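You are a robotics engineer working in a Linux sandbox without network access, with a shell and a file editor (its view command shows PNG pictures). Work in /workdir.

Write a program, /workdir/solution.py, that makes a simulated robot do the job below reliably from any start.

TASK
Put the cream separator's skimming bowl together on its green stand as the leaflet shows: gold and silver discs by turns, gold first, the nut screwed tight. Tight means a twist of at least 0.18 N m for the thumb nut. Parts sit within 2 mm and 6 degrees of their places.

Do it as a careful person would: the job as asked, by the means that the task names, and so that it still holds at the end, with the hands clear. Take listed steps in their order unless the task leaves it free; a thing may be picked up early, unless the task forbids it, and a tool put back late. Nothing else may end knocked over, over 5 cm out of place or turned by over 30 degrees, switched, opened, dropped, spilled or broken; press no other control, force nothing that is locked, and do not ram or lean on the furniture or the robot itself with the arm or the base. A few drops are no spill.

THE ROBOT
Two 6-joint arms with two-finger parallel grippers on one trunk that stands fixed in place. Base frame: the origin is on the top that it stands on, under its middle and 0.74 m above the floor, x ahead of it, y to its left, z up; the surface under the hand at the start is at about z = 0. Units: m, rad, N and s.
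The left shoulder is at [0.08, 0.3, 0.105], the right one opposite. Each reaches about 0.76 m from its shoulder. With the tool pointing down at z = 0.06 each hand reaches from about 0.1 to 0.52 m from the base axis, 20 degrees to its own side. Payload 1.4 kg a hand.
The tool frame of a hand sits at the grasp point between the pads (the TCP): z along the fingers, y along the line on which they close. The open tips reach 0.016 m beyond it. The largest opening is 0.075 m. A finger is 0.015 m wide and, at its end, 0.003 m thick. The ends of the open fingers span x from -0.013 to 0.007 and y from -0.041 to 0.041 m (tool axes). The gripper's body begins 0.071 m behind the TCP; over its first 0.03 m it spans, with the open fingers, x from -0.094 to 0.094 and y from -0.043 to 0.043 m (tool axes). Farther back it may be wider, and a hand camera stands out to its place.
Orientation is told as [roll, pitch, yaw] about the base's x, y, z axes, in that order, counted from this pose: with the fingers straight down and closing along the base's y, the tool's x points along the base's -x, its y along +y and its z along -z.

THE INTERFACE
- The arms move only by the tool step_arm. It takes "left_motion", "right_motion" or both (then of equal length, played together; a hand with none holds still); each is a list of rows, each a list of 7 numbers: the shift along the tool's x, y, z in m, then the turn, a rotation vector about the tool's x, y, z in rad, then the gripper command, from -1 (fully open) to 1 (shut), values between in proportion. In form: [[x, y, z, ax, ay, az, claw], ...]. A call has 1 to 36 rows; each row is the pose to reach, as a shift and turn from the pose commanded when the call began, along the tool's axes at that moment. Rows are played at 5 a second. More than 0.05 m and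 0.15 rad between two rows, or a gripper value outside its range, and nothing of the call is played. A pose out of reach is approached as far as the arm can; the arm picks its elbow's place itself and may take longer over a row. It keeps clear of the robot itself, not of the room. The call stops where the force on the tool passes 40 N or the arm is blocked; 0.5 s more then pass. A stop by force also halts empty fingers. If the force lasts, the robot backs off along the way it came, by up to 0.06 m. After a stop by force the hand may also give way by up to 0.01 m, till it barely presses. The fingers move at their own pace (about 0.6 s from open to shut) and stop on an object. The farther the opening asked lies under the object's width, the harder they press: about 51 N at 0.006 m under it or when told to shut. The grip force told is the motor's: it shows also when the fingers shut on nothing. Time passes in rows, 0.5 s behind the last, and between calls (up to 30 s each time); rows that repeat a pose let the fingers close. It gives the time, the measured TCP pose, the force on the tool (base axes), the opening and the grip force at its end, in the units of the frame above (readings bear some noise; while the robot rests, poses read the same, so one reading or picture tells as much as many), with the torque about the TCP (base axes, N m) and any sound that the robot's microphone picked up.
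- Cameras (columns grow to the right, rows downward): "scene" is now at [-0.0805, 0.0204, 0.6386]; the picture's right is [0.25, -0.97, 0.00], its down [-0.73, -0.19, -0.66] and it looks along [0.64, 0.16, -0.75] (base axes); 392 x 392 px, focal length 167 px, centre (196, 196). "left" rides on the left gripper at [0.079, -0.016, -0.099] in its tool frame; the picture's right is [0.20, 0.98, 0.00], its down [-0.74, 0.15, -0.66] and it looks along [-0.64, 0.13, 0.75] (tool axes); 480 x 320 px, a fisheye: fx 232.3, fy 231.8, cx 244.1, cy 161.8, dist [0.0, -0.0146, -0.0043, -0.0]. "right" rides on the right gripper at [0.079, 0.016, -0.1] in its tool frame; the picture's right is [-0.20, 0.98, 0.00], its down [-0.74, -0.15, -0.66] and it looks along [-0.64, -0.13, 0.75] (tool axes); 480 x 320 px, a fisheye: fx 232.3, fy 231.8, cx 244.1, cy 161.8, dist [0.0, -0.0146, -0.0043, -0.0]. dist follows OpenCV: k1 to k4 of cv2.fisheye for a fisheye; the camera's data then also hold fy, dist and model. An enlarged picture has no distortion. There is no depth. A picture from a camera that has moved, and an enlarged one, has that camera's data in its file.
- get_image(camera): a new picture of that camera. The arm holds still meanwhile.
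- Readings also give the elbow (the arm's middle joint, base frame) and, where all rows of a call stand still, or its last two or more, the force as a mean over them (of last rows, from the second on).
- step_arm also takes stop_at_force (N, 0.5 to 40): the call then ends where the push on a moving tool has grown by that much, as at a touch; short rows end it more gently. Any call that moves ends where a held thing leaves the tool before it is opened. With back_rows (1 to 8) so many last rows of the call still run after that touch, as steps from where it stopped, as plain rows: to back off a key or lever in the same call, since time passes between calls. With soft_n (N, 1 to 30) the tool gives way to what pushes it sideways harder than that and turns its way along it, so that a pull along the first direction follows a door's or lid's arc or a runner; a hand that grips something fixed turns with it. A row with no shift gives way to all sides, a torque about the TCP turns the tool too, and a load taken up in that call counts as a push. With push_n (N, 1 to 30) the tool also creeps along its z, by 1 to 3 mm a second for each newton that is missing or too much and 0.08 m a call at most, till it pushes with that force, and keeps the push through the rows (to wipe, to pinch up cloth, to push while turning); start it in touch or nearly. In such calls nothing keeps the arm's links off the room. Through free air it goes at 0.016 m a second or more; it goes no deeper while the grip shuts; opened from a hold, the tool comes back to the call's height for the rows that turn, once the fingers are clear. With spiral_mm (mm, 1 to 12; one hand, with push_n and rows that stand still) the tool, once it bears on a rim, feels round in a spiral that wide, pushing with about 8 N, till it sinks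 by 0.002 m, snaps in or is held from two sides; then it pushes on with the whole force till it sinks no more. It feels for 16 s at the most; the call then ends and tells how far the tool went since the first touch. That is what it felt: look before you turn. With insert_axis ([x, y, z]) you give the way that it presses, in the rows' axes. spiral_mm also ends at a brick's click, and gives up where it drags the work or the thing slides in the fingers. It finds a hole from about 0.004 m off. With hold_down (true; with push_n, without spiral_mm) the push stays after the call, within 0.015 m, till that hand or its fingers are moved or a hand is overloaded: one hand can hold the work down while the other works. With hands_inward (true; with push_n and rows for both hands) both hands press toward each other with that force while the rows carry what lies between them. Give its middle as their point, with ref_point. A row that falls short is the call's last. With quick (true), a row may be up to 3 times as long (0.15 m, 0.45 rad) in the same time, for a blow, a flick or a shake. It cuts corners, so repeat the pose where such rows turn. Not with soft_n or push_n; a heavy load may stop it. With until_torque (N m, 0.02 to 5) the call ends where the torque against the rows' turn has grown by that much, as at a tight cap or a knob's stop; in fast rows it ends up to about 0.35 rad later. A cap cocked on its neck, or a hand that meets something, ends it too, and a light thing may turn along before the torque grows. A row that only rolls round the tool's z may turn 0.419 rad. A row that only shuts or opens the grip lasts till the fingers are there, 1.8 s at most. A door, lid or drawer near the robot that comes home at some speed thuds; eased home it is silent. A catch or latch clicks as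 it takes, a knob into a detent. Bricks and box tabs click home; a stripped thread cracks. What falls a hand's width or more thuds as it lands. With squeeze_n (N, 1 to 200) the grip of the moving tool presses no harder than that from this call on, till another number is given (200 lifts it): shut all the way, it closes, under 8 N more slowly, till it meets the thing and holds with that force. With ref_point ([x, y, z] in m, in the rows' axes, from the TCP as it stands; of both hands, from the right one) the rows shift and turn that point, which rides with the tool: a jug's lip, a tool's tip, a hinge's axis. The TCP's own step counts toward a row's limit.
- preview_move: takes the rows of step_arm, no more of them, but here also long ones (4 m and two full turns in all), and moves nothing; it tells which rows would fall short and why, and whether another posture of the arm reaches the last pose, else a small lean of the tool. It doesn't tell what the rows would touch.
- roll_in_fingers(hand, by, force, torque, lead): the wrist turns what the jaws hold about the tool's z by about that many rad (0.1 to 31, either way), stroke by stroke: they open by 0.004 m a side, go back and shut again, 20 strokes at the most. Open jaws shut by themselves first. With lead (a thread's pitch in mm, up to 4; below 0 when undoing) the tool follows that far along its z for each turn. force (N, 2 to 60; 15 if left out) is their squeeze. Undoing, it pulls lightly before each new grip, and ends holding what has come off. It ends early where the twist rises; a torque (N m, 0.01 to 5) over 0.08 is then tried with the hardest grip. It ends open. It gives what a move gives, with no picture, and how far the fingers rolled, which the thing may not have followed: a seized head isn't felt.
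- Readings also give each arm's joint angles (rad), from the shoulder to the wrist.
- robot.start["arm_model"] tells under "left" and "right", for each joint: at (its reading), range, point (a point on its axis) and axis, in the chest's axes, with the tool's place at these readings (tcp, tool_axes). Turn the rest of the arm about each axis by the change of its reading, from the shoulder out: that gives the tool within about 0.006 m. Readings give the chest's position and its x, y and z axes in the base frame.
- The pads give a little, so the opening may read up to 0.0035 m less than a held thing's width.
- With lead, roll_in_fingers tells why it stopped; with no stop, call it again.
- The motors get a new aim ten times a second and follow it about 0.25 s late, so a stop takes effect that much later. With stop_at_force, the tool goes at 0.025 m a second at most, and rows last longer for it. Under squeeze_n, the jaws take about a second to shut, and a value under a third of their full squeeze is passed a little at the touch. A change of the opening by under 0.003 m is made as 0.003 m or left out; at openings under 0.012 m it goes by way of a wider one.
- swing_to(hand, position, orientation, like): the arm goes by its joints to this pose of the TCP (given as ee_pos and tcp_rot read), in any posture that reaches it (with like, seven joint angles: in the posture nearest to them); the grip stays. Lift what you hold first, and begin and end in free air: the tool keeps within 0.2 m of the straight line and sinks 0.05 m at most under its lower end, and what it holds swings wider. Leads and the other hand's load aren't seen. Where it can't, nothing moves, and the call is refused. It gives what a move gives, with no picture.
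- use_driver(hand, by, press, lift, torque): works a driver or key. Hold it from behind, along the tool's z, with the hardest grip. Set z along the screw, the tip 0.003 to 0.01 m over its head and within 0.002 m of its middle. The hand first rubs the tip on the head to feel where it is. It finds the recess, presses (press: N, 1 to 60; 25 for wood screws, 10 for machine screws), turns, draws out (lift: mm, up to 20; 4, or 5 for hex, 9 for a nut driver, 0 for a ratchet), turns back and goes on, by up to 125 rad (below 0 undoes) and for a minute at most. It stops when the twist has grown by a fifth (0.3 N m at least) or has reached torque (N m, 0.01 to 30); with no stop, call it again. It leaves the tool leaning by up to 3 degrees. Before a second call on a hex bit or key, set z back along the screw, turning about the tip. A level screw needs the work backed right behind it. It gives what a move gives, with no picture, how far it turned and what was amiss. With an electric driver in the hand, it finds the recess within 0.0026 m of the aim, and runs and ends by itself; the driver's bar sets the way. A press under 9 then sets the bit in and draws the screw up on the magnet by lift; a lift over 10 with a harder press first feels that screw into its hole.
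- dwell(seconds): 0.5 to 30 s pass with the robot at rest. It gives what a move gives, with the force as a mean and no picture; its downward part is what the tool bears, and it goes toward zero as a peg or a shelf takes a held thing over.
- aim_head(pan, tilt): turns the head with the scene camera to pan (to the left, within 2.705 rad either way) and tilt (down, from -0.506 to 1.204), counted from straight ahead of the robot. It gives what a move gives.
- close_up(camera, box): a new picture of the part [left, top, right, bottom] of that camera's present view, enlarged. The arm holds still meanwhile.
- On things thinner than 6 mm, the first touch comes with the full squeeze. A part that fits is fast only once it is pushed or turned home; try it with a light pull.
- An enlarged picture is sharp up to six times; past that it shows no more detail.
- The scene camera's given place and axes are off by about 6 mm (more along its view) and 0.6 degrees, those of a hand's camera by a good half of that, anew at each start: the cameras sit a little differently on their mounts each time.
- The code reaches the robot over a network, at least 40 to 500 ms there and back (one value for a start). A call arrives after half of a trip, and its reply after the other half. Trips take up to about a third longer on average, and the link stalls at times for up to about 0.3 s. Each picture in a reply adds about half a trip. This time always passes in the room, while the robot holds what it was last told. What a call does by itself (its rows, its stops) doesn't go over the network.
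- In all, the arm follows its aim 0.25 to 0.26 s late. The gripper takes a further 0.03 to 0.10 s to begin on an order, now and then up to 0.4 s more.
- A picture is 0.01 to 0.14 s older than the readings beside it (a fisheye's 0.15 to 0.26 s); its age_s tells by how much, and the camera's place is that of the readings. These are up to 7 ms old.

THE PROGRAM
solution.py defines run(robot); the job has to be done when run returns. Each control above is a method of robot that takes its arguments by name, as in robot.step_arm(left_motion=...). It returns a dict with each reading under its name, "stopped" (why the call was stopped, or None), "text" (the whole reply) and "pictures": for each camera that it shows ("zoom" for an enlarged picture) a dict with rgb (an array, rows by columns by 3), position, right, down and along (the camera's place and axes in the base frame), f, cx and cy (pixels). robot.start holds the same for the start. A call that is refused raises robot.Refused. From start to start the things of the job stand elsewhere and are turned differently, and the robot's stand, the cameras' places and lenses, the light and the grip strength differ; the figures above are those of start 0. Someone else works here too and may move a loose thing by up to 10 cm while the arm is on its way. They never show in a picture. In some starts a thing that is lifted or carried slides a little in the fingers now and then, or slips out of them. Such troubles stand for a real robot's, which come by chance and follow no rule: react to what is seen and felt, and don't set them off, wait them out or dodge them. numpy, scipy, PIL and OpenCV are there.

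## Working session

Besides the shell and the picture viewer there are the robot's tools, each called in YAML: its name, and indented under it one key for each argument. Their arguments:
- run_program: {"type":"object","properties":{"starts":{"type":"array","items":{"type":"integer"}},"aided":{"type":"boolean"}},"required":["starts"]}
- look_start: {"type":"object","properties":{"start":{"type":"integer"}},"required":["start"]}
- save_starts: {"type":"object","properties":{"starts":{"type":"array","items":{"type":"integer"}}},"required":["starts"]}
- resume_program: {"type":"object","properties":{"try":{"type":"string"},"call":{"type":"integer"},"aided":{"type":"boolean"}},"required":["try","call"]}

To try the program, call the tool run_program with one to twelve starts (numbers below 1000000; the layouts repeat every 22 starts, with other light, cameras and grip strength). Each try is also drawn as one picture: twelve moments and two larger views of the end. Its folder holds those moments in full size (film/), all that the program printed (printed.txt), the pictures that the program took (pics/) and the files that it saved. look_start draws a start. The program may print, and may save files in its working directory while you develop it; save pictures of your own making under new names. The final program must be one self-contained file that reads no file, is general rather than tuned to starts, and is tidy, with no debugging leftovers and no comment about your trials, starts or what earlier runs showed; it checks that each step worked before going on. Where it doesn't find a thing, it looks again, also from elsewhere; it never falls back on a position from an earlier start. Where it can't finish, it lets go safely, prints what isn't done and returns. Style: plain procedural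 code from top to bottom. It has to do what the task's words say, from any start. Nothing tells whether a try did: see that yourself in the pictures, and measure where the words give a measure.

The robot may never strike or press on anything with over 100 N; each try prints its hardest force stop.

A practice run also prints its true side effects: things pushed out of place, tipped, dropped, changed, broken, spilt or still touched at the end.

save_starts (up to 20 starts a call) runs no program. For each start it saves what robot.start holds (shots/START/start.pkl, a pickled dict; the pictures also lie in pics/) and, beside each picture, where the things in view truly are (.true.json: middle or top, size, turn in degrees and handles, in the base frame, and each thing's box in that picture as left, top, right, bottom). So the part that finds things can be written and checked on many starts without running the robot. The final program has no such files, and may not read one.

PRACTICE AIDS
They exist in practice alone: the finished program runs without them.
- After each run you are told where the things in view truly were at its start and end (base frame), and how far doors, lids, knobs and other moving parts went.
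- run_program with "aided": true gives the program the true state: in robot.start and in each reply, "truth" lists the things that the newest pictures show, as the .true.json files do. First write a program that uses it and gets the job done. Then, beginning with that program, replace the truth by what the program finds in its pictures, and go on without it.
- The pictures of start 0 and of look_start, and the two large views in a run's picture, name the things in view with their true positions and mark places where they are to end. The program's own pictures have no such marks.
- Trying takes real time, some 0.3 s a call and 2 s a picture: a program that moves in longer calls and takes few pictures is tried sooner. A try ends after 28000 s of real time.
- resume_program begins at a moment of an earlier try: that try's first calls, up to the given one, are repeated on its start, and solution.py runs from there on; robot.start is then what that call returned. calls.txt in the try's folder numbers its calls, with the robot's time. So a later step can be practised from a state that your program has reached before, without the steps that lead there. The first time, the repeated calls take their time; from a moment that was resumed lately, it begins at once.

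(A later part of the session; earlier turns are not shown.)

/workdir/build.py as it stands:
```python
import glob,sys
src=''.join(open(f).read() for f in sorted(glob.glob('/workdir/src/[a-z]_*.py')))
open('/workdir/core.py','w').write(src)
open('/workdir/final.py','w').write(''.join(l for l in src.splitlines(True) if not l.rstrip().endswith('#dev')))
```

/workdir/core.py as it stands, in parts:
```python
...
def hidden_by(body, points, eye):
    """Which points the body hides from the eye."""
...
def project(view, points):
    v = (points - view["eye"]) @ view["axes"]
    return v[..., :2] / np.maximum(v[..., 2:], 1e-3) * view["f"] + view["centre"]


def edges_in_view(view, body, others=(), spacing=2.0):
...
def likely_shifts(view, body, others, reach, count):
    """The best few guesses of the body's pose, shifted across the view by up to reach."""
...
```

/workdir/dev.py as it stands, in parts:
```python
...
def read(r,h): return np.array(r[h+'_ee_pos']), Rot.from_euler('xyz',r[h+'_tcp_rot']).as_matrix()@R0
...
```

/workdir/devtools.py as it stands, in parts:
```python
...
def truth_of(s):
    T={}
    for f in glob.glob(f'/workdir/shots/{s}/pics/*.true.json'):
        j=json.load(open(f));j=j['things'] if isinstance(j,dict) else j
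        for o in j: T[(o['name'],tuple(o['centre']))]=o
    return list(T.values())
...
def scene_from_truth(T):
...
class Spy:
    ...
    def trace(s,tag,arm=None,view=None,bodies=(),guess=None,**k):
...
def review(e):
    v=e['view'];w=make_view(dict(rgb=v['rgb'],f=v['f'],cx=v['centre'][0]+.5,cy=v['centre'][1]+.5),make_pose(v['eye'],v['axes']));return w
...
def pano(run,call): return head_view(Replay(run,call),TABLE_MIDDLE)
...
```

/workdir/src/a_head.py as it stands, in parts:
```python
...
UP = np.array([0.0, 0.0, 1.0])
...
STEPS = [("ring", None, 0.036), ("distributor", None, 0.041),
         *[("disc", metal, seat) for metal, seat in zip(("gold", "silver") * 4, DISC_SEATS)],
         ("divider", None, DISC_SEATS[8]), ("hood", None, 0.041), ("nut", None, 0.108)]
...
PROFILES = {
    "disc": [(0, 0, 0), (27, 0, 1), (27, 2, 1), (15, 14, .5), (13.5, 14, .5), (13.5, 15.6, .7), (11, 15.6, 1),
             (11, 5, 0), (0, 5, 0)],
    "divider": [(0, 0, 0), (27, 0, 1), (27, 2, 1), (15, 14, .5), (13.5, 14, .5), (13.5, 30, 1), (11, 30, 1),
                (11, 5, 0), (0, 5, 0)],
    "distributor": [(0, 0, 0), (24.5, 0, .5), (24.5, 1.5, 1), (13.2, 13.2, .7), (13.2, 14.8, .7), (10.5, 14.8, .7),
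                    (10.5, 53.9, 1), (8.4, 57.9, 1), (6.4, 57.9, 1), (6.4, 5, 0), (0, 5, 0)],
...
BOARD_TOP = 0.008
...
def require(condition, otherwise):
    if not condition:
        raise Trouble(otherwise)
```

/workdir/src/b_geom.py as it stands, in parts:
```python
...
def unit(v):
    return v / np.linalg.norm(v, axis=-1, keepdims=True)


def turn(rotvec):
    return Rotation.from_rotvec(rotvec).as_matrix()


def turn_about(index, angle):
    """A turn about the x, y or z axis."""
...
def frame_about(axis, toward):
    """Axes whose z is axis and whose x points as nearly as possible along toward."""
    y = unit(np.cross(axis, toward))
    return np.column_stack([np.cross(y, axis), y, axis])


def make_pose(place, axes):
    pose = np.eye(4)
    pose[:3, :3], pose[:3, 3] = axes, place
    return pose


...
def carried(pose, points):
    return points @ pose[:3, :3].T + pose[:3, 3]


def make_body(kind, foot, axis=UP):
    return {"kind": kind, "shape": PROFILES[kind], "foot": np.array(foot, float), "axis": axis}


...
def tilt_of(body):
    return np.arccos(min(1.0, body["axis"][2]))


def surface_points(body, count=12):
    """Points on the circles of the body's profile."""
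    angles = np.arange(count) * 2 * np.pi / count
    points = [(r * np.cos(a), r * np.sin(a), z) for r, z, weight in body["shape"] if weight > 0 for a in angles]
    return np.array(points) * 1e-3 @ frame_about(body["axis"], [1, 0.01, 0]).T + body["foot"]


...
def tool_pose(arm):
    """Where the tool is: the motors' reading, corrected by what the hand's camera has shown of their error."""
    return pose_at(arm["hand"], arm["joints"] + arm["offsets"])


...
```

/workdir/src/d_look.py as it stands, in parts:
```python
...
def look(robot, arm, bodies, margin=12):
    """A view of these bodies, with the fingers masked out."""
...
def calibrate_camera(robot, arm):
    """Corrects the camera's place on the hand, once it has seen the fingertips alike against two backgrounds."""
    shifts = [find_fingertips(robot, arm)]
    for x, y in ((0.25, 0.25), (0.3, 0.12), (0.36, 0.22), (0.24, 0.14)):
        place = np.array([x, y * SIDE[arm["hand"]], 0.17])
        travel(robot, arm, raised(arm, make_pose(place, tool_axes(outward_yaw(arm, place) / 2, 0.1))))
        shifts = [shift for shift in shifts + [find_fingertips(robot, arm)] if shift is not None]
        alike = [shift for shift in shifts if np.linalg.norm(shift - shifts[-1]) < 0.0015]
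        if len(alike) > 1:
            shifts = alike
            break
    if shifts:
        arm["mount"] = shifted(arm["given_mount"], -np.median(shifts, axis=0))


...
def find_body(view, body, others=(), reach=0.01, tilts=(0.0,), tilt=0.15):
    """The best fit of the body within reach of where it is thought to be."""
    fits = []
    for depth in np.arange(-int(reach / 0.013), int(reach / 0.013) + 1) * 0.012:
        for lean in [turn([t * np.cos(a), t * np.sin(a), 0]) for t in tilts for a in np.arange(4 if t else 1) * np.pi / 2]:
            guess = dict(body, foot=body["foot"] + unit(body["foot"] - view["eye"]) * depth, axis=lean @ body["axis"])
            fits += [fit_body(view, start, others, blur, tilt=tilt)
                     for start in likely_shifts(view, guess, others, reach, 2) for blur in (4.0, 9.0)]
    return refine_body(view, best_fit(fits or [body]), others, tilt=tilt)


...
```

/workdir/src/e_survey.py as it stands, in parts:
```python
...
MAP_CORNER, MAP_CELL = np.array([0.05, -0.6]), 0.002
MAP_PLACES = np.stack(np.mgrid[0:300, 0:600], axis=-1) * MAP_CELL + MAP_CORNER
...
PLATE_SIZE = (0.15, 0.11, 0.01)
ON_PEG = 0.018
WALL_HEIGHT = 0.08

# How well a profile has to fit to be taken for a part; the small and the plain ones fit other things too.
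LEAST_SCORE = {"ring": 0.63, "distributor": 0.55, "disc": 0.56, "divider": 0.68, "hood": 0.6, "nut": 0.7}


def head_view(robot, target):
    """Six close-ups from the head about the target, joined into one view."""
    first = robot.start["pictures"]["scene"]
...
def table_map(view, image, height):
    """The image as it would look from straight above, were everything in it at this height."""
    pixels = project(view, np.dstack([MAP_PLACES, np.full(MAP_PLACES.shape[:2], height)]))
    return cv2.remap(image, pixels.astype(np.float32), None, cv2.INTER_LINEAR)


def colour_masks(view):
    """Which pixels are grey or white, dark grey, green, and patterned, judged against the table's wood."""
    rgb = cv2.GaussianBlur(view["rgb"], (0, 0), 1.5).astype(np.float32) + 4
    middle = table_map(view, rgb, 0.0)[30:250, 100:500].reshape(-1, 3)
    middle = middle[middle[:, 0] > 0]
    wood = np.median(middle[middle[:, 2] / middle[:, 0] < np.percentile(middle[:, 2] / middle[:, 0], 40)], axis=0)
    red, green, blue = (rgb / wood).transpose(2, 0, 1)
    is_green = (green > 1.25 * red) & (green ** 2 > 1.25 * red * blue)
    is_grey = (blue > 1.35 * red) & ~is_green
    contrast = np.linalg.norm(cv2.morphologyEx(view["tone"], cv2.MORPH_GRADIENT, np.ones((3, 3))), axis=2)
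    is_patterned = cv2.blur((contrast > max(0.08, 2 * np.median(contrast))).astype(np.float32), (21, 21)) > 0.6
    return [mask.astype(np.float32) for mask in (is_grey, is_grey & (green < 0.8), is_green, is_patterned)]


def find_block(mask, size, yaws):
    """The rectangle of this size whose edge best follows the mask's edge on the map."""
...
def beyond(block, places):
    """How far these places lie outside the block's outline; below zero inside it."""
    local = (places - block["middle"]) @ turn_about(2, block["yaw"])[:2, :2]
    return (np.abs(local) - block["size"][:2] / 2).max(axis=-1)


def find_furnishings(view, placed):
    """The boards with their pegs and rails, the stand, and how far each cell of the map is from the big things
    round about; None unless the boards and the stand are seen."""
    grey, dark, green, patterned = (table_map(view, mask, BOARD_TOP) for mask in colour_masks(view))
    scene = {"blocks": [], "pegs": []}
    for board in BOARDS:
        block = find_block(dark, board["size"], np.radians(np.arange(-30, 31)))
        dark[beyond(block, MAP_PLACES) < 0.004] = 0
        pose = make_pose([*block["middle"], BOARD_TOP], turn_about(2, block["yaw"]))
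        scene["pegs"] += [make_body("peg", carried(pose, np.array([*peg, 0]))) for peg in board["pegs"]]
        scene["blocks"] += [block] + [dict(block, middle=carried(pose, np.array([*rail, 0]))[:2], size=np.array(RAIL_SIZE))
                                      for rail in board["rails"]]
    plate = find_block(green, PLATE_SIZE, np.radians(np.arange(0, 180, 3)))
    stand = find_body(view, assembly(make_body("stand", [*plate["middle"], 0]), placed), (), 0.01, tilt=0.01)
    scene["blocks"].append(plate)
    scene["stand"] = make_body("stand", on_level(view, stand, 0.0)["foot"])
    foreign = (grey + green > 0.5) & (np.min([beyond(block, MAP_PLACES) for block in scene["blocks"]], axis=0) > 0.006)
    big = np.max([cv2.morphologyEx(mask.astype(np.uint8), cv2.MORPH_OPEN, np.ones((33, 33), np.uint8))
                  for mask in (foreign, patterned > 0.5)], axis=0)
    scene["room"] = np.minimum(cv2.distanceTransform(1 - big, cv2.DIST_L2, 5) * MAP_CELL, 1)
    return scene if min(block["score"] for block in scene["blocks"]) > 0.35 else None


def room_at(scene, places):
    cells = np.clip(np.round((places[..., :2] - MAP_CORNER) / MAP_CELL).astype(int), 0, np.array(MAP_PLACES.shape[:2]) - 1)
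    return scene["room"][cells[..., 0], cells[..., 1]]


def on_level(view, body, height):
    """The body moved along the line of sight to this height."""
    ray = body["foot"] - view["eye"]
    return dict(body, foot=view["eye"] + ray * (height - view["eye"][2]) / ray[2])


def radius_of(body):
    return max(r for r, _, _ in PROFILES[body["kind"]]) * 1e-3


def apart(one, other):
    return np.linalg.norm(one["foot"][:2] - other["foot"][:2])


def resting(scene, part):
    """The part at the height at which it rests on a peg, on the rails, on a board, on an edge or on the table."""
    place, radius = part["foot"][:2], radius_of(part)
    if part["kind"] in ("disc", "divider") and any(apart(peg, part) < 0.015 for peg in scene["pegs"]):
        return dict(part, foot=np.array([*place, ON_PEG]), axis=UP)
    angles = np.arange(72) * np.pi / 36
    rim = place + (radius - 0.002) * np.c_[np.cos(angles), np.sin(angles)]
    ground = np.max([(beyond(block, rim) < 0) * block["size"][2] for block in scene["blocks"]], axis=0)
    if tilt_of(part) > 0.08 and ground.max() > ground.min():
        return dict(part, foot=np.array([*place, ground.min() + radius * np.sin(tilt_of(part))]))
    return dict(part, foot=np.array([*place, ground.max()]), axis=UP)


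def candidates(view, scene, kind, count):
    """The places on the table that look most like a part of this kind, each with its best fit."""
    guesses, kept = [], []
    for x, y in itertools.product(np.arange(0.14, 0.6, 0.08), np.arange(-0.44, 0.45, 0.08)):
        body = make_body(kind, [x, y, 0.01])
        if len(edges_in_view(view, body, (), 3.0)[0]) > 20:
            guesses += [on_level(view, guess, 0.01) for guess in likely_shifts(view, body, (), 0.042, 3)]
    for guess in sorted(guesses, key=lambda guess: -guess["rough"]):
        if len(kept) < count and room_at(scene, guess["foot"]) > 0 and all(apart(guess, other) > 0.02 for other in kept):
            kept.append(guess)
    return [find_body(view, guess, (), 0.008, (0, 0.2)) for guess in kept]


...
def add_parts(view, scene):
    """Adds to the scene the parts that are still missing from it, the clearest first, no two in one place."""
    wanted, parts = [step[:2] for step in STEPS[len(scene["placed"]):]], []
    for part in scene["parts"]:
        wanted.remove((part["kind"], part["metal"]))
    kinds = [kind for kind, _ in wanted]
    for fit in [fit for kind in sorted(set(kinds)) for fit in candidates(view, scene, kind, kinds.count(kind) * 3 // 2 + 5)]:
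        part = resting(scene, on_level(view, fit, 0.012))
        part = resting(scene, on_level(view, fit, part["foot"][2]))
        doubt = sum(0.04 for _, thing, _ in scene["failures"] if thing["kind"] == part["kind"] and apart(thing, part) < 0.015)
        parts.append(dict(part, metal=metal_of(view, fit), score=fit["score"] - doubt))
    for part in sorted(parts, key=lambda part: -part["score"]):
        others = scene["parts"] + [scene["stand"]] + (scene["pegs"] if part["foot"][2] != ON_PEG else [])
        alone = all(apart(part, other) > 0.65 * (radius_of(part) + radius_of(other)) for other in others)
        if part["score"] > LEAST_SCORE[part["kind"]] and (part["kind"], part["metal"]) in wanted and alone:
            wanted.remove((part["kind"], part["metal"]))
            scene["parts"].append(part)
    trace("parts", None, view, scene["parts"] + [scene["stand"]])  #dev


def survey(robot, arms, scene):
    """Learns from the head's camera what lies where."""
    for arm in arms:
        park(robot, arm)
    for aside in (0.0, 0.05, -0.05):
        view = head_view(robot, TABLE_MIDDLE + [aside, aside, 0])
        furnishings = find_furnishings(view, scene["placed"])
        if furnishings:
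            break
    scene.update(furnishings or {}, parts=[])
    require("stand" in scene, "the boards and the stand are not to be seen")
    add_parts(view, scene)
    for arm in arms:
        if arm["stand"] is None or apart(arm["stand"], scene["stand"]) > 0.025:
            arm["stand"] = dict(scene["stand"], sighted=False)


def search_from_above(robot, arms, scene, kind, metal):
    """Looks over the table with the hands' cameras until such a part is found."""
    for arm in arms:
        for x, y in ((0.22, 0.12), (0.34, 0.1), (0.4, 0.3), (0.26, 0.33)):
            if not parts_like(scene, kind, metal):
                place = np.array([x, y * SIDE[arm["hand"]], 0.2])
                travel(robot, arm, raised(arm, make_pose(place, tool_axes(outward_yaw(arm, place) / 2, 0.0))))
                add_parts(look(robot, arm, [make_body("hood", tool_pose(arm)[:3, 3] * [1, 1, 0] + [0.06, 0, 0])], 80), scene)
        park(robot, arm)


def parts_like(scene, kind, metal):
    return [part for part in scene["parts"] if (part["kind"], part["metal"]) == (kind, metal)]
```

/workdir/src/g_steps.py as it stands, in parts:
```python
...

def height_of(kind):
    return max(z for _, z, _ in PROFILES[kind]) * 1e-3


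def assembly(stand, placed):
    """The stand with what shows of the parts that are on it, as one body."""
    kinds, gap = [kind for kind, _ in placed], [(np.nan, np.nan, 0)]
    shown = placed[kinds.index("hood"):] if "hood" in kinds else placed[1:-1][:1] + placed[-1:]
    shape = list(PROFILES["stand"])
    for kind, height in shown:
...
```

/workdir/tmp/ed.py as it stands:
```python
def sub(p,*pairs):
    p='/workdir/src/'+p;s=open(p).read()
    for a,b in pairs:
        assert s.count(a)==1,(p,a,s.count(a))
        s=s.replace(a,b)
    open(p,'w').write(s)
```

```bash
cd /workdir && cp -r src tmp/src_v1 && cat > tmp/e1.py <<'E'
import sys;sys.path.insert(0,'/workdir/tmp')
from ed import sub
sub('a_head.py',
('''    "disc": [(0, 0, 0), (27, 0, 1), (27, 2, 1), (15, 14, .5), (13.5, 14, .5), (13.5, 15.6, .7), (11, 15.6, 1),
             (11, 5, 0), (0, 5, 0)],
    "divider": [(0, 0, 0), (27, 0, 1), (27, 2, 1), (15, 14, .5), (13.5, 14, .5), (13.5, 30, 1), (11, 30, 1),
                (11, 5, 0), (0, 5, 0)],
''','''    "disc": [(27, 0, 1), (27, 2, 1), (15, 14, .5), (13.5, 14, .5), (13.5, 15.6, .7), (11, 15.6, 1), (11, 12, .6),
             (15, 12, .5), (27, 0, 0)],
    "divider": [(27, 0, 1), (27, 2, 1), (15, 14, .5), (13.5, 14, .5), (13.5, 30, 1), (11, 30, 1), (11, 12, .6),
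                (15, 12, .5), (27, 0, 0)],
'''))
sub('b_geom.py',
('''    return np.arccos(min(1.0, body["axis"][2]))
''','''    return np.arccos(np.clip(body["axis"][2], -1, 1))


def is_fallen(body):
    return tilt_of(body) > 0.7


def leaning(axis, tilt, count):
    """So many directions all round that lean from this axis by the tilt; only one where they all are the same."""
    angles = np.arange(count if np.sin(tilt) > 0.01 else 1) * 2 * np.pi / count
    return [frame_about(axis, [1, 0.01, 0]) @ turn_about(2, angle) @ turn_about(1, tilt) @ UP for angle in angles]
'''))
sub('d_look.py',
('''        for lean in [turn([t * np.cos(a), t * np.sin(a), 0]) for t in tilts for a in np.arange(4 if t else 1) * np.pi / 2]:
            guess = dict(body, foot=body["foot"] + unit(body["foot"] - view["eye"]) * depth, axis=lean @ body["axis"])
''','''        for axis in [axis for lean in tilts for axis in leaning(body["axis"], lean, 4)]:
            guess = dict(body, foot=body["foot"] + unit(body["foot"] - view["eye"]) * depth, axis=axis)
'''))
sub('e_survey.py',
('''ON_PEG = 0.018
WALL_HEIGHT = 0.08
''','''ON_PEG = 0.018

# The leaflet on its prop, as seen from the middle of its lower edge, and the height taken for other big things.
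LEAFLET = np.array([(x, y, z) for x, z in ((0, 0), (0.15, 0.26), (0.15, 0)) for y in (-0.21, 0.21)])
WALL_HEIGHT = 0.08

# The tilts, in degrees, at which a part can come to rest when it has fallen over.
FALLEN_TILTS = {"ring": (), "distributor": (105,), "disc": (180,), "divider": (116, 180), "hood": (90, 180), "nut": (90,)}
'''),
('''    """Which pixels are grey or white, dark grey, green, and patterned, judged against the table's wood."""''',
 '''    """How much paler than the table's wood each pixel is, and whether it is dark grey, green, or patterned."""'''),
('''    is_grey = (blue > 1.35 * red) & ~is_green
''','''    is_dark = (blue > 1.35 * red) & (green < 0.8) & ~is_green
'''),
('''(is_grey, is_grey & (green < 0.8), is_green, is_patterned)]''','''(blue / red, is_dark, is_green, is_patterned)]'''),
('''def find_furnishings(view, placed):
    """The boards with their pegs and rails, the stand, and how far each cell of the map is from the big things
    round about; None unless the boards and the stand are seen."""
    grey, dark, green, patterned = ''','''def block_pose(block, height):
    return make_pose([*block["middle"], height], turn_about(2, block["yaw"]))


def find_leaflet(pale):
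    """The leaflet's corners, by the long line along which the wood gives way to it; an empty list if there is none."""
    strip = find_block(np.clip(2 * (pale - np.roll(pale, 15, axis=0)), 0, 1), (0.03, 0.42, 0), np.radians(np.arange(-20, 21)))
    return [carried(block_pose(strip, 0), LEAFLET - [0.015, 0, 0])] * bool(strip["score"] > 0.35)


def find_furnishings(view, placed):
    """The boards with their pegs and rails, the stand, the leaflet, and how far each cell of the map is from the
    big things round about; None unless the boards and the stand are seen."""
    pale, dark, green, patterned = '''),
('''        pose = make_pose([*block["middle"], BOARD_TOP], turn_about(2, block["yaw"]))
''','''        pose = block_pose(block, BOARD_TOP)
'''),
('''    foreign = (grey + green > 0.5) & (np.min([beyond(block, MAP_PLACES) for block in scene["blocks"]], axis=0) > 0.006)
    big = np.max([cv2.morphologyEx(mask.astype(np.uint8), cv2.MORPH_OPEN, np.ones((33, 33), np.uint8))
                  for mask in (foreign, patterned > 0.5)], axis=0)
''','''    known = np.min([beyond(block, MAP_PLACES) for block in scene["blocks"]], axis=0) < 0.006
    pale = np.where(known, 1, np.maximum(pale + green, 1))
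    scene["walls"] = find_leaflet(pale)
    big = np.max([cv2.morphologyEx(mask.astype(np.uint8), cv2.MORPH_OPEN, np.ones((33, 33), np.uint8))
                  for mask in (pale > 1.6, patterned > 0.5)], axis=0)
    for wall in scene["walls"]:
        cv2.fillConvexPoly(big, cv2.convexHull(np.round((wall[:, :2] - MAP_CORNER) / MAP_CELL)[:, ::-1].astype(np.int32)), 1)
'''),
('''    place, radius = part["foot"][:2], radius_of(part)
    if part["kind"] in''','''    place, radius = part["foot"][:2], radius_of(part)
    if is_fallen(part):
        ground = max((beyond(block, middle_of(part)[:2]) < 0) * block["size"][2] for block in scene["blocks"])
        return dict(part, foot=part["foot"] + UP * (ground - surface_points(part)[:, 2].min()))
    if part["kind"] in'''),
('''def apart(one, other):''','''def height_of(kind):
    return max(z for _, z, _ in PROFILES[kind]) * 1e-3


def middle_of(body):
    return body["foot"] + body["axis"] * height_of(body["kind"]) / 2


def apart(one, other):'''),
)
s=open('/workdir/src/e_survey.py').read()
a=s.index('def candidates(');b=s.index('def survey(')
s=s[:a]+'''def candidates(view, scene, kind, tilt, count):
    """The places on the table that look most like a part of this kind at this tilt, each with its best fit."""
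    guesses, kept = [], []
    for axis in leaning(UP, np.radians(tilt), 16):
        level = 0.01 - surface_points(make_body(kind, [0, 0, 0], axis))[:, 2].min()
        for x, y in itertools.product(np.arange(0.14, 0.6, 0.08), np.arange(-0.44, 0.45, 0.08)):
            body = make_body(kind, [x, y, level], axis)
            if len(edges_in_view(view, body, (), 3.0)[0]) > 20:
                guesses += [on_level(view, guess, level) for guess in likely_shifts(view, body, (), 0.042, 3)]
    for guess in sorted(guesses, key=lambda guess: -guess["rough"]):
        new = all(apart(guess, other) > 0.02 or guess["axis"] @ other["axis"] < 0.8 for other in kept)
        if len(kept) < count and new and room_at(scene, guess["foot"]) > 0:
            kept.append(guess)
    return [dict(find_body(view, guess, (), 0.008, (0, 0.2)), level=guess["foot"][2]) for guess in kept]


def metal_of(view, disc):
    """Whether a disc's cone, outside or inside, is gold or silver; None for the other parts."""
    if disc["kind"] != "disc":
        return None
    points = surface_points(dict(disc, shape=[(r, wall - r, 1) for r in (18.3, 21.3, 24.3) for wall in (26.4, 29.6)]), 36)
    pixels = project(view, points[~hidden_by(disc, points, view["eye"])])[None].astype(np.float32)
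    red, _, blue = cv2.remap(view["rgb"], pixels, None, cv2.INTER_LINEAR, borderMode=cv2.BORDER_REPLICATE)[0].T + 1.0
    return "gold" if np.median(blue / red) < 0.55 else "silver"


def parts_in_view(view, scene):
    """The parts that show, the clearest first, none in the place of another or behind it. Those of the kind whose
    turn it is are also sought in the poses that they may have fallen into."""
    wanted, fits, parts = [step[:2] for step in STEPS[len(scene["placed"]):]], [], []
    kinds = [kind for kind, _ in wanted]
    for kind, tilt in [(kind, 0) for kind in sorted(set(kinds))] + [(kinds[0], tilt) for tilt in FALLEN_TILTS[kinds[0]]]:
        for fit in candidates(view, scene, kind, tilt, kinds.count(kind) * 3 // 2 + 5):
            part = resting(scene, on_level(view, fit, fit["level"]))
            part = resting(scene, on_level(view, fit, part["foot"][2]))
            doubt = sum(0.04 for _, thing, _ in scene["failures"] if thing["kind"] == kind and apart(thing, part) < 0.015)
            fits.append(dict(part, metal=metal_of(view, fit), score=fit["score"], rank=fit["score"] - doubt))
    for part in sorted(fits, key=lambda fit: -fit["rank"]):
        others, middle = parts + [assembly(scene["stand"], scene["placed"])], middle_of(part)
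        alone = all(np.linalg.norm((middle - middle_of(other))[:2]) > 0.65 * (radius_of(part) + radius_of(other))
                    for other in others + (scene["pegs"] if part["foot"][2] < ON_PEG else []))
        shows = not any(hidden_by(other, middle[None], view["eye"])[0] for other in others)
        if part["rank"] > LEAST_SCORE[part["kind"]] and (part["kind"], part["metal"]) in wanted and alone and shows:
            wanted.remove((part["kind"], part["metal"]))
            parts.append(part)
    trace("parts", None, view, parts + [scene["stand"]])  #dev
    return parts


'''+s[b:]
open('/workdir/src/e_survey.py','w').write(s)
sub('e_survey.py',
('''    scene.update(furnishings or {}, parts=[])
    require("stand" in scene, "the boards and the stand are not to be seen")
    add_parts(view, scene)
''','''    scene.update(furnishings or {})
    require("stand" in scene, "the boards and the stand are not to be seen")
    scene["parts"] = parts_in_view(view, scene)
'''),
('''            if not parts_like(scene, kind, metal):''','''            if not alike(scene["parts"], kind, metal):'''),
('''                add_parts(look(robot, arm, [make_body("hood", tool_pose(arm)[:3, 3] * [1, 1, 0] + [0.06, 0, 0])], 80), scene)
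''','''                view = look(robot, arm, [make_body("hood", tool_pose(arm)[:3, 3] * [1, 1, 0] + [0.06, 0, 0])], 80)
                scene["parts"] += alike(parts_in_view(view, scene), kind, metal)
'''),
('''def parts_like(scene, kind, metal):
    return [part for part in scene["parts"] if''','''def alike(parts, kind, metal):
    return [part for part in parts if'''))
sub('g_steps.py',('''def height_of(kind):
    return max(z for _, z, _ in PROFILES[kind]) * 1e-3


''',''))
sub('d_look.py',('''        alike = [shift for shift in shifts if np.linalg.norm(shift - shifts[-1]) < 0.0015]
        if len(alike) > 1:
            shifts = alike
''','''        agreeing = [shift for shift in shifts if np.linalg.norm(shift - shifts[-1]) < 0.0015]
        if len(agreeing) > 1:
            shifts = agreeing
'''))
s=open('/workdir/src/h_run.py').read().replace('parts_like(scene, ','alike(scene["parts"], ');open('/workdir/src/h_run.py','w').write(s)
E
python tmp/e1.py && python build.py && cat > tmp/sv3.py <<'E'
import sys;sys.path.insert(0,'/workdir')
from devtools import *
from multiprocessing import Pool
core.trace=lambda *a,**k:0
P=pickle.load(open('tmp/panos.pkl','rb'))
def job(a):
    s,call,n=a
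    cv2.setNumThreads(1)
    v=review(P[s]) if call is None else pano(s,call);placed=[(k,z) for k,_,z in STEPS[:n]]
    t=time.time();S=find_furnishings(v,placed)
    if S is None: return f'{a} none',None
    S.update(parts=[],placed=placed,failures=[]);S['parts']=parts_in_view(v,S)
    o=f'{a} t{time.time()-t:.0f} n{len(S["parts"])} wall {[np.round(w[:2,:2]*1e3).astype(int).tolist() for w in S["walls"]]} '+' '.join(f"{(p['metal'] or p['kind'])[:3]}{'!' if is_fallen(p) else ''}{p['score']*100:.0f}" for p in S['parts'])
    if call is None:
        T=scene_from_truth(truth_of(s%22));d0=S["stand"]["foot"]-T["stand"]["foot"]
        for b in S['parts']:
            q=min(T['parts'],key=lambda q:apart(q,b));d=(b['foot']-q['foot']-d0)*1e3;e=np.degrees(np.linalg.norm(b['axis']-q['axis']))
            if q['kind']!=b['kind'] or q['colour']!=b['metal'] or abs(d[2])>1.5 or e>4 or np.linalg.norm(d)>14: o+=f"\n   BAD {b['kind']} {np.round(d)} {e:.0f}"
    return o,S
if __name__=='__main__':
    J=[(s,None,0) for s in P]+[(f'022_start{s}',10,0) for s in(20,21,24,27)]+[('022_start20',c,9) for c in(168,188,199,211,225)]+[('022_start21',43,1),('022_start21',128,5),('022_start21',179,7),('022_start21',232,9)]
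    with Pool(2) as p: R=p.map(job,J)
    print('\n'.join(r[0] for r in R));pickle.dump(dict(zip(J,[r[1] for r in R])),open('tmp/scenes.pkl','wb'))
E
python tmp/sv3.py
```

```text
(1, None, 0) t12 n13 wall [[[478, -167], [478, 253]]] div84 nut82 hoo76 gol75 gol75 gol75 rin75 sil73 gol72 sil72 dis72 sil70 sil61
(2, None, 0) t11 n13 wall [[[542, -161], [542, 259]]] div84 nut82 rin79 gol76 sil76 sil76 sil76 sil74 gol71 gol71 gol70 hoo68 dis64
(4, None, 0) t12 n13 wall [[[530, -165], [530, 255]]] nut89 div89 rin81 hoo78 sil77 gol77 sil76 gol76 sil75 gol75 gol74 sil74 dis69
(5, None, 0) t11 n13 wall [[[526, -167], [526, 253]]] div84 rin79 gol79 gol78 nut78 sil77 sil77 sil76 hoo75 sil74 gol72 dis71 gol71
(6, None, 0) t12 n13 wall [[[131, 69], [139, 489]]] nut77 hoo76 gol75 sil75 div74 rin74 sil73 sil72 gol72 sil72 gol72 dis70 gol69
(7, None, 0) t11 n13 wall [[[508, -85], [508, 335]]] div85 nut80 rin78 dis76 sil75 sil74 gol74 gol73 gol71 sil71 sil70 hoo70 gol70
   BAD disc [ 1. -1. -0.] 5
(8, None, 0) t13 n13 wall [[[538, -214], [530, 206]]] div84 nut83 rin78 gol77 sil75 hoo75 sil73 sil72 sil71 gol71 gol69 gol63 dis63
(9, None, 0) t10 n13 wall [[[514, -169], [514, 251]]] nut88 div87 rin84 gol78 gol77 sil77 sil76 sil75 gol75 gol71 sil68 hoo67 dis66
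(10, None, 0) t11 n13 wall [[[523, -199], [508, 221]]] nut89 div87 gol79 gol79 rin79 gol78 sil77 gol76 dis76 sil75 hoo74 sil74 sil74
   BAD disc [-0. -1. -0.] 5
(11, None, 0) t12 n13 wall [[[527, -187], [512, 233]]] nut83 div82 rin78 sil75 sil75 hoo73 sil72 sil72 gol71 gol70 gol70 gol68 dis63
(12, None, 0) t12 n13 wall [[[503, -62], [510, 358]]] nut87 div85 gol78 hoo77 rin77 sil76 gol73 gol73 dis73 sil72 sil72 gol66 sil64
   BAD disc [ 5. -7.  0.] 8
(15, None, 0) t11 n13 wall [[[520, -153], [520, 267]]] div84 rin81 nut80 hoo77 sil76 sil75 gol74 gol73 gol71 gol70 sil68 sil66 dis65
   BAD hood [ 0. -2.  0.] 4
(30, None, 0) t12 n13 wall [[[318, 373], [318, 793]]] div82 nut77 sil76 sil75 sil75 rin75 sil75 gol75 hoo72 gol72 gol72 gol71 dis71
   BAD disc [-2. -4.  1.] 7
(34, None, 0) t13 n13 wall [[[304, 352], [296, 772]]] div87 nut82 rin77 gol76 hoo75 sil75 sil75 sil75 gol74 gol73 dis73 gol66 sil64
   BAD disc [  2. -11.   0.] 9
('022_start20', 10, 0) t12 n13 wall [[[522, -161], [522, 259]]] nut88 div86 hoo82 rin79 gol76 sil75 sil75 sil75 gol73 gol72 gol71 dis68 sil66
('022_start21', 10, 0) t13 n13 wall [[[516, -167], [516, 253]]] div84 nut81 hoo75 gol75 rin75 sil75 sil74 sil73 gol72 gol72 gol70 dis65 sil64
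('022_start24', 10, 0) t11 n12 wall [[[506, -179], [506, 241]]] nut85 gol77 sil77 rin76 sil75 sil75 gol72 hoo72 gol72 sil70 gol70 dis64
('022_start27', 10, 0) t11 n13 wall [[[322, 365], [322, 785]]] div84 nut80 gol78 rin77 sil77 gol77 gol75 hoo74 sil74 sil73 sil72 dis72 gol71
('022_start20', 168, 9) t7 n4 wall [[[522, -161], [522, 259]]] nut87 div86 hoo80 sil69
('022_start20', 188, 9) t7 n4 wall [[[522, -161], [522, 259]]] nut87 div87 sil!84 hoo80
('022_start20', 199, 9) t8 n4 wall [[[545, -165], [523, 254]]] div86 nut85 sil!84 hoo80
('022_start20', 211, 9) t8 n4 wall [[[545, -165], [523, 254]]] nut88 div86 sil!83 hoo80
('022_start20', 225, 9) t8 n4 wall [[[545, -165], [523, 254]]] nut88 div86 sil!84 hoo79
('022_start21', 43, 1) t14 n12 wall [[[516, -167], [516, 253]]] div83 nut81 hoo76 gol75 sil74 sil73 sil73 gol72 gol72 gol71 dis65 sil65
('022_start21', 128, 5) t9 n8 wall [[[516, -167], [516, 253]]] div83 nut82 hoo77 gol75 sil75 gol71 sil71 sil63
('022_start21', 179, 7) t9 n6 wall [[[516, -167], [516, 253]]] div84 nut81 hoo76 gol76 sil66 sil65
('022_start21', 232, 9) t7 n4 wall [[[516, -167], [516, 253]]] div84 nut81 hoo77 sil65
```

```bash
cd /workdir && cat > tmp/e2.py <<'E'
import sys;sys.path.insert(0,'/workdir/tmp')
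from ed import sub
sub('e_survey.py',
('''def find_leaflet(pale):
    """The leaflet's corners, by the long line along which the wood gives way to it; an empty list if there is none."""
    strip = find_block(np.clip(2 * (pale - np.roll(pale, 15, axis=0)), 0, 1), (0.03, 0.42, 0), np.radians(np.arange(-20, 21)))
''','''def find_leaflet(pale, stand):
    """The leaflet's corners, by the long line behind the stand where the wood ends; an empty list if there is none."""
    step = np.clip(2 * (pale - np.roll(pale, 15, axis=0)), 0, 1) * (MAP_PLACES[..., 0] > stand["foot"][0] + 0.04)
    strip = find_block(step, (0.03, 0.42, 0), np.radians(np.arange(-20, 21)))
'''),('find_leaflet(pale)\n','find_leaflet(pale, scene["stand"])\n'),('part["foot"][2] < ON_PEG else','part["foot"][2] != ON_PEG else'))
E
python tmp/e2.py; python build.py; cat > tmp/t6.py <<'E'
import sys;sys.path.insert(0,'/workdir')
from devtools import *
core.trace=lambda *a,**k:0
ims=[]
for r in('022_start24','022_start27'):
    v=pano(r,10);S=find_furnishings(v,[]);S.update(parts=[],placed=[],failures=[]);print([np.round(w[:2,:2]*1e3) for w in S['walls']])
    for f in candidates(v,S,'divider',0,6): print(round(f['score'],2),np.round(on_level(v,f,.005)['foot']*1e3),round(tilt_of(f),2),room_at(S,f['foot']))
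    m=table_map(v,v['rgb'],BOARD_TOP).copy();m[S['room']==0]=m[S['room']==0]//2+np.array([120,0,120],np.uint8);ims.append(m[::-1,::-1])
cv2.imwrite('tmp/a.png',np.hstack(ims)[...,::-1])
E
python tmp/t6.py
```

```text
[array([[ 506., -179.],
       [ 506.,  241.]])]
0.63 [371. 301.   5.] 0.01 0.054
0.67 [ 216. -177.    5.] 0.14 0.24142018
0.66 [463. 211.   5.] 0.05 0.030000001
0.61 [ 376. -134.    5.] 0.05 0.134
0.57 [240. 314.   5.] 0.12 0.07671939
0.62 [283. 211.   5.] 0.05 0.16105738
[array([[531., -48.],
       [509., 372.]])]
0.84 [ 481. -133.    5.] 0.02 0.07351319
0.7 [ 227. -103.    5.] 0.21 0.26057056
0.63 [297. 306.   5.] 0.03 0.12190698
0.62 [ 388. -133.    5.] 0.05 0.15951319
0.6 [390. 305.   5.] 0.04 0.069150396
0.61 [297. 213.   5.] 0.08 0.18781395
```

View /workdir/tmp/a.png

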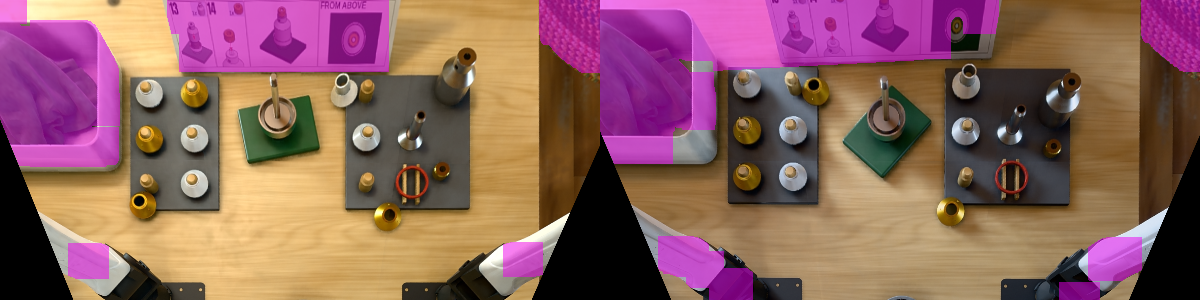

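```bash
cd /workdir && cat > tmp/e3.py <<'E'
import sys;sys.path.insert(0,'/workdir/tmp')
from ed import sub
sub('e_survey.py',
('np.clip(2 * (pale - np.roll(pale, 15, axis=0)), 0, 1)','np.clip(pale - np.roll(pale, 15, axis=0), 0, 1.2)'),
('strip["score"] > 0.35','strip["score"] > 0.25'),
('''    big = np.max([cv2.morphologyEx(mask.astype(np.uint8), cv2.MORPH_OPEN, np.ones((33, 33), np.uint8))
                  for mask in (pale > 1.6, patterned > 0.5)], axis=0)
''','''    square = np.ones((33, 33), np.uint8)
    white, whitish, rug = (cv2.morphologyEx(mask.astype(np.uint8), cv2.MORPH_OPEN, square)
                           for mask in (pale > 1.6, pale > 1.35, patterned > 0.5))
    big = cv2.dilate(white, square) & whitish | rug
'''),
('kinds.count(kind) * 3 // 2 + 5','len(kinds) // 2 + kinds.count(kind) + 4'))
sub('a_head.py',('(11, 15.6, 1), (11, 12, .6),','(11, 15.6, 1), (11, 12, .4),'),('(11, 30, 1), (11, 12, .6),','(11, 30, 1), (11, 12, .4),'))
E
python tmp/e3.py; python build.py; python tmp/t6.py >/dev/null; python tmp/sv3.py | cut -c1-170
```

```text
(1, None, 0) t17 n13 wall [[[478, -165], [478, 255]]] div84 nut82 hoo76 gol75 gol75 rin75 gol74 gol73 sil73 sil72 dis72 sil71 sil62
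(2, None, 0) t18 n13 wall [[[542, -161], [542, 259]]] div84 nut82 rin79 sil76 sil76 gol76 sil76 sil75 hoo72 gol72 gol71 gol71 dis64
   BAD hood [ 35. -28.  -2.] 11
(4, None, 0) t17 n13 wall [[[530, -165], [530, 255]]] div89 nut89 rin81 hoo78 sil78 gol77 sil77 gol76 sil76 gol75 gol75 sil75 dis69
(5, None, 0) t16 n13 wall [[[526, -167], [526, 253]]] div85 rin79 gol79 gol79 nut78 sil78 sil77 sil77 hoo75 sil75 gol73 dis71 gol71
(6, None, 0) t15 n13 wall [[[519, -166], [512, 254]]] nut77 hoo76 sil75 gol75 div75 rin74 sil73 sil72 gol72 gol72 sil71 dis70 gol69
(7, None, 0) t18 n13 wall [[[508, -83], [508, 337]]] div85 nut80 rin78 dis76 sil76 sil75 gol74 gol73 gol72 gol71 sil70 hoo70 sil70
   BAD disc [ 1. -1. -0.] 5
(8, None, 0) t17 n13 wall [[[538, -216], [530, 204]]] div84 nut83 rin78 gol77 sil75 hoo75 sil74 sil73 sil72 gol71 gol70 gol63 dis63
(9, None, 0) t15 n13 wall [[[514, -169], [514, 251]]] nut88 div87 rin84 gol78 sil78 gol78 sil76 sil76 gol74 gol72 sil68 hoo67 dis66
(10, None, 0) t16 n13 wall [[[523, -199], [508, 221]]] nut89 div87 gol79 rin79 gol79 gol78 sil77 gol77 dis76 sil75 sil75 hoo74 sil74
   BAD disc [-1. -1. -0.] 5
(11, None, 0) t18 n13 wall [[[527, -187], [512, 233]]] nut83 div82 rin78 sil75 sil75 hoo73 sil72 sil72 gol71 gol70 gol70 gol69 dis63
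(12, None, 0) t16 n13 wall [[[508, -175], [508, 245]]] nut87 div85 gol78 hoo77 sil77 rin77 gol74 gol73 dis73 sil72 sil72 gol66 sil63
   BAD disc [ 5. -7.  0.] 8
(15, None, 0) t15 n13 wall [[[520, -155], [520, 265]]] div84 rin81 nut80 hoo77 sil76 sil75 gol74 gol73 gol72 gol70 sil67 sil66 dis65
   BAD hood [ 0. -2.  0.] 4
(30, None, 0) t16 n13 wall [[[539, -212], [525, 207]]] div82 nut77 sil77 sil76 sil76 sil75 rin75 gol74 gol72 hoo72 gol72 gol72 dis71
   BAD disc [-2. -4.  1.] 7
(34, None, 0) t17 n13 wall [[[508, -180], [494, 240]]] div87 nut82 rin77 gol76 sil76 sil75 hoo75 sil75 gol74 gol73 dis73 gol67 sil63
   BAD disc [  2. -11.   0.] 9
('022_start20', 10, 0) t16 n13 wall [[[522, -161], [522, 259]]] nut88 div87 hoo82 rin79 sil76 sil76 gol76 sil75 gol73 gol72 gol71 dis68 sil66
('022_start21', 10, 0) t15 n13 wall [[[516, -167], [516, 253]]] div85 nut81 hoo75 gol75 sil75 rin75 sil74 sil74 gol72 gol72 gol71 dis65 sil64
('022_start24', 10, 0) t17 n13 wall [[[506, -179], [506, 241]]] nut85 div84 sil77 gol77 rin76 sil75 sil75 gol73 hoo72 gol72 sil71 gol70 dis64
('022_start27', 10, 0) t16 n13 wall [[[535, -185], [520, 235]]] div84 nut80 gol78 gol77 rin77 sil77 gol75 hoo74 sil74 sil73 sil73 dis72 gol70
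('022_start20', 168, 9) t8 n4 wall [[[522, -161], [522, 259]]] nut87 div87 hoo80 sil68
('022_start20', 188, 9) t8 n4 wall [[[522, -161], [522, 259]]] nut87 div87 sil!83 hoo80
('022_start20', 199, 9) t11 n4 wall [[[545, -165], [523, 254]]] div86 nut85 sil!83 hoo80
('022_start20', 211, 9) t10 n4 wall [[[545, -163], [523, 256]]] nut88 div87 sil!83 hoo80
('022_start20', 225, 9) t8 n4 wall [[[545, -163], [523, 256]]] nut88 div86 sil!83 hoo79
('022_start21', 43, 1) t19 n12 wall [[[516, -167], [516, 253]]] div84 nut81 gol76 hoo76 sil75 sil74 sil73 gol72 gol72 gol71 dis65 sil65
('022_start21', 128, 5) t10 n8 wall [[[516, -167], [516, 253]]] div84 nut82 hoo77 gol75 sil75 gol72 sil71 sil!64
('022_start21', 179, 7) t8 n6 wall [[[516, -167], [516, 253]]] div84 nut81 hoo76 gol76 sil65 sil64
('022_start21', 232, 9) t7 n4 wall [[[516, -167], [516, 253]]] div84 nut81 hoo77 sil64
```

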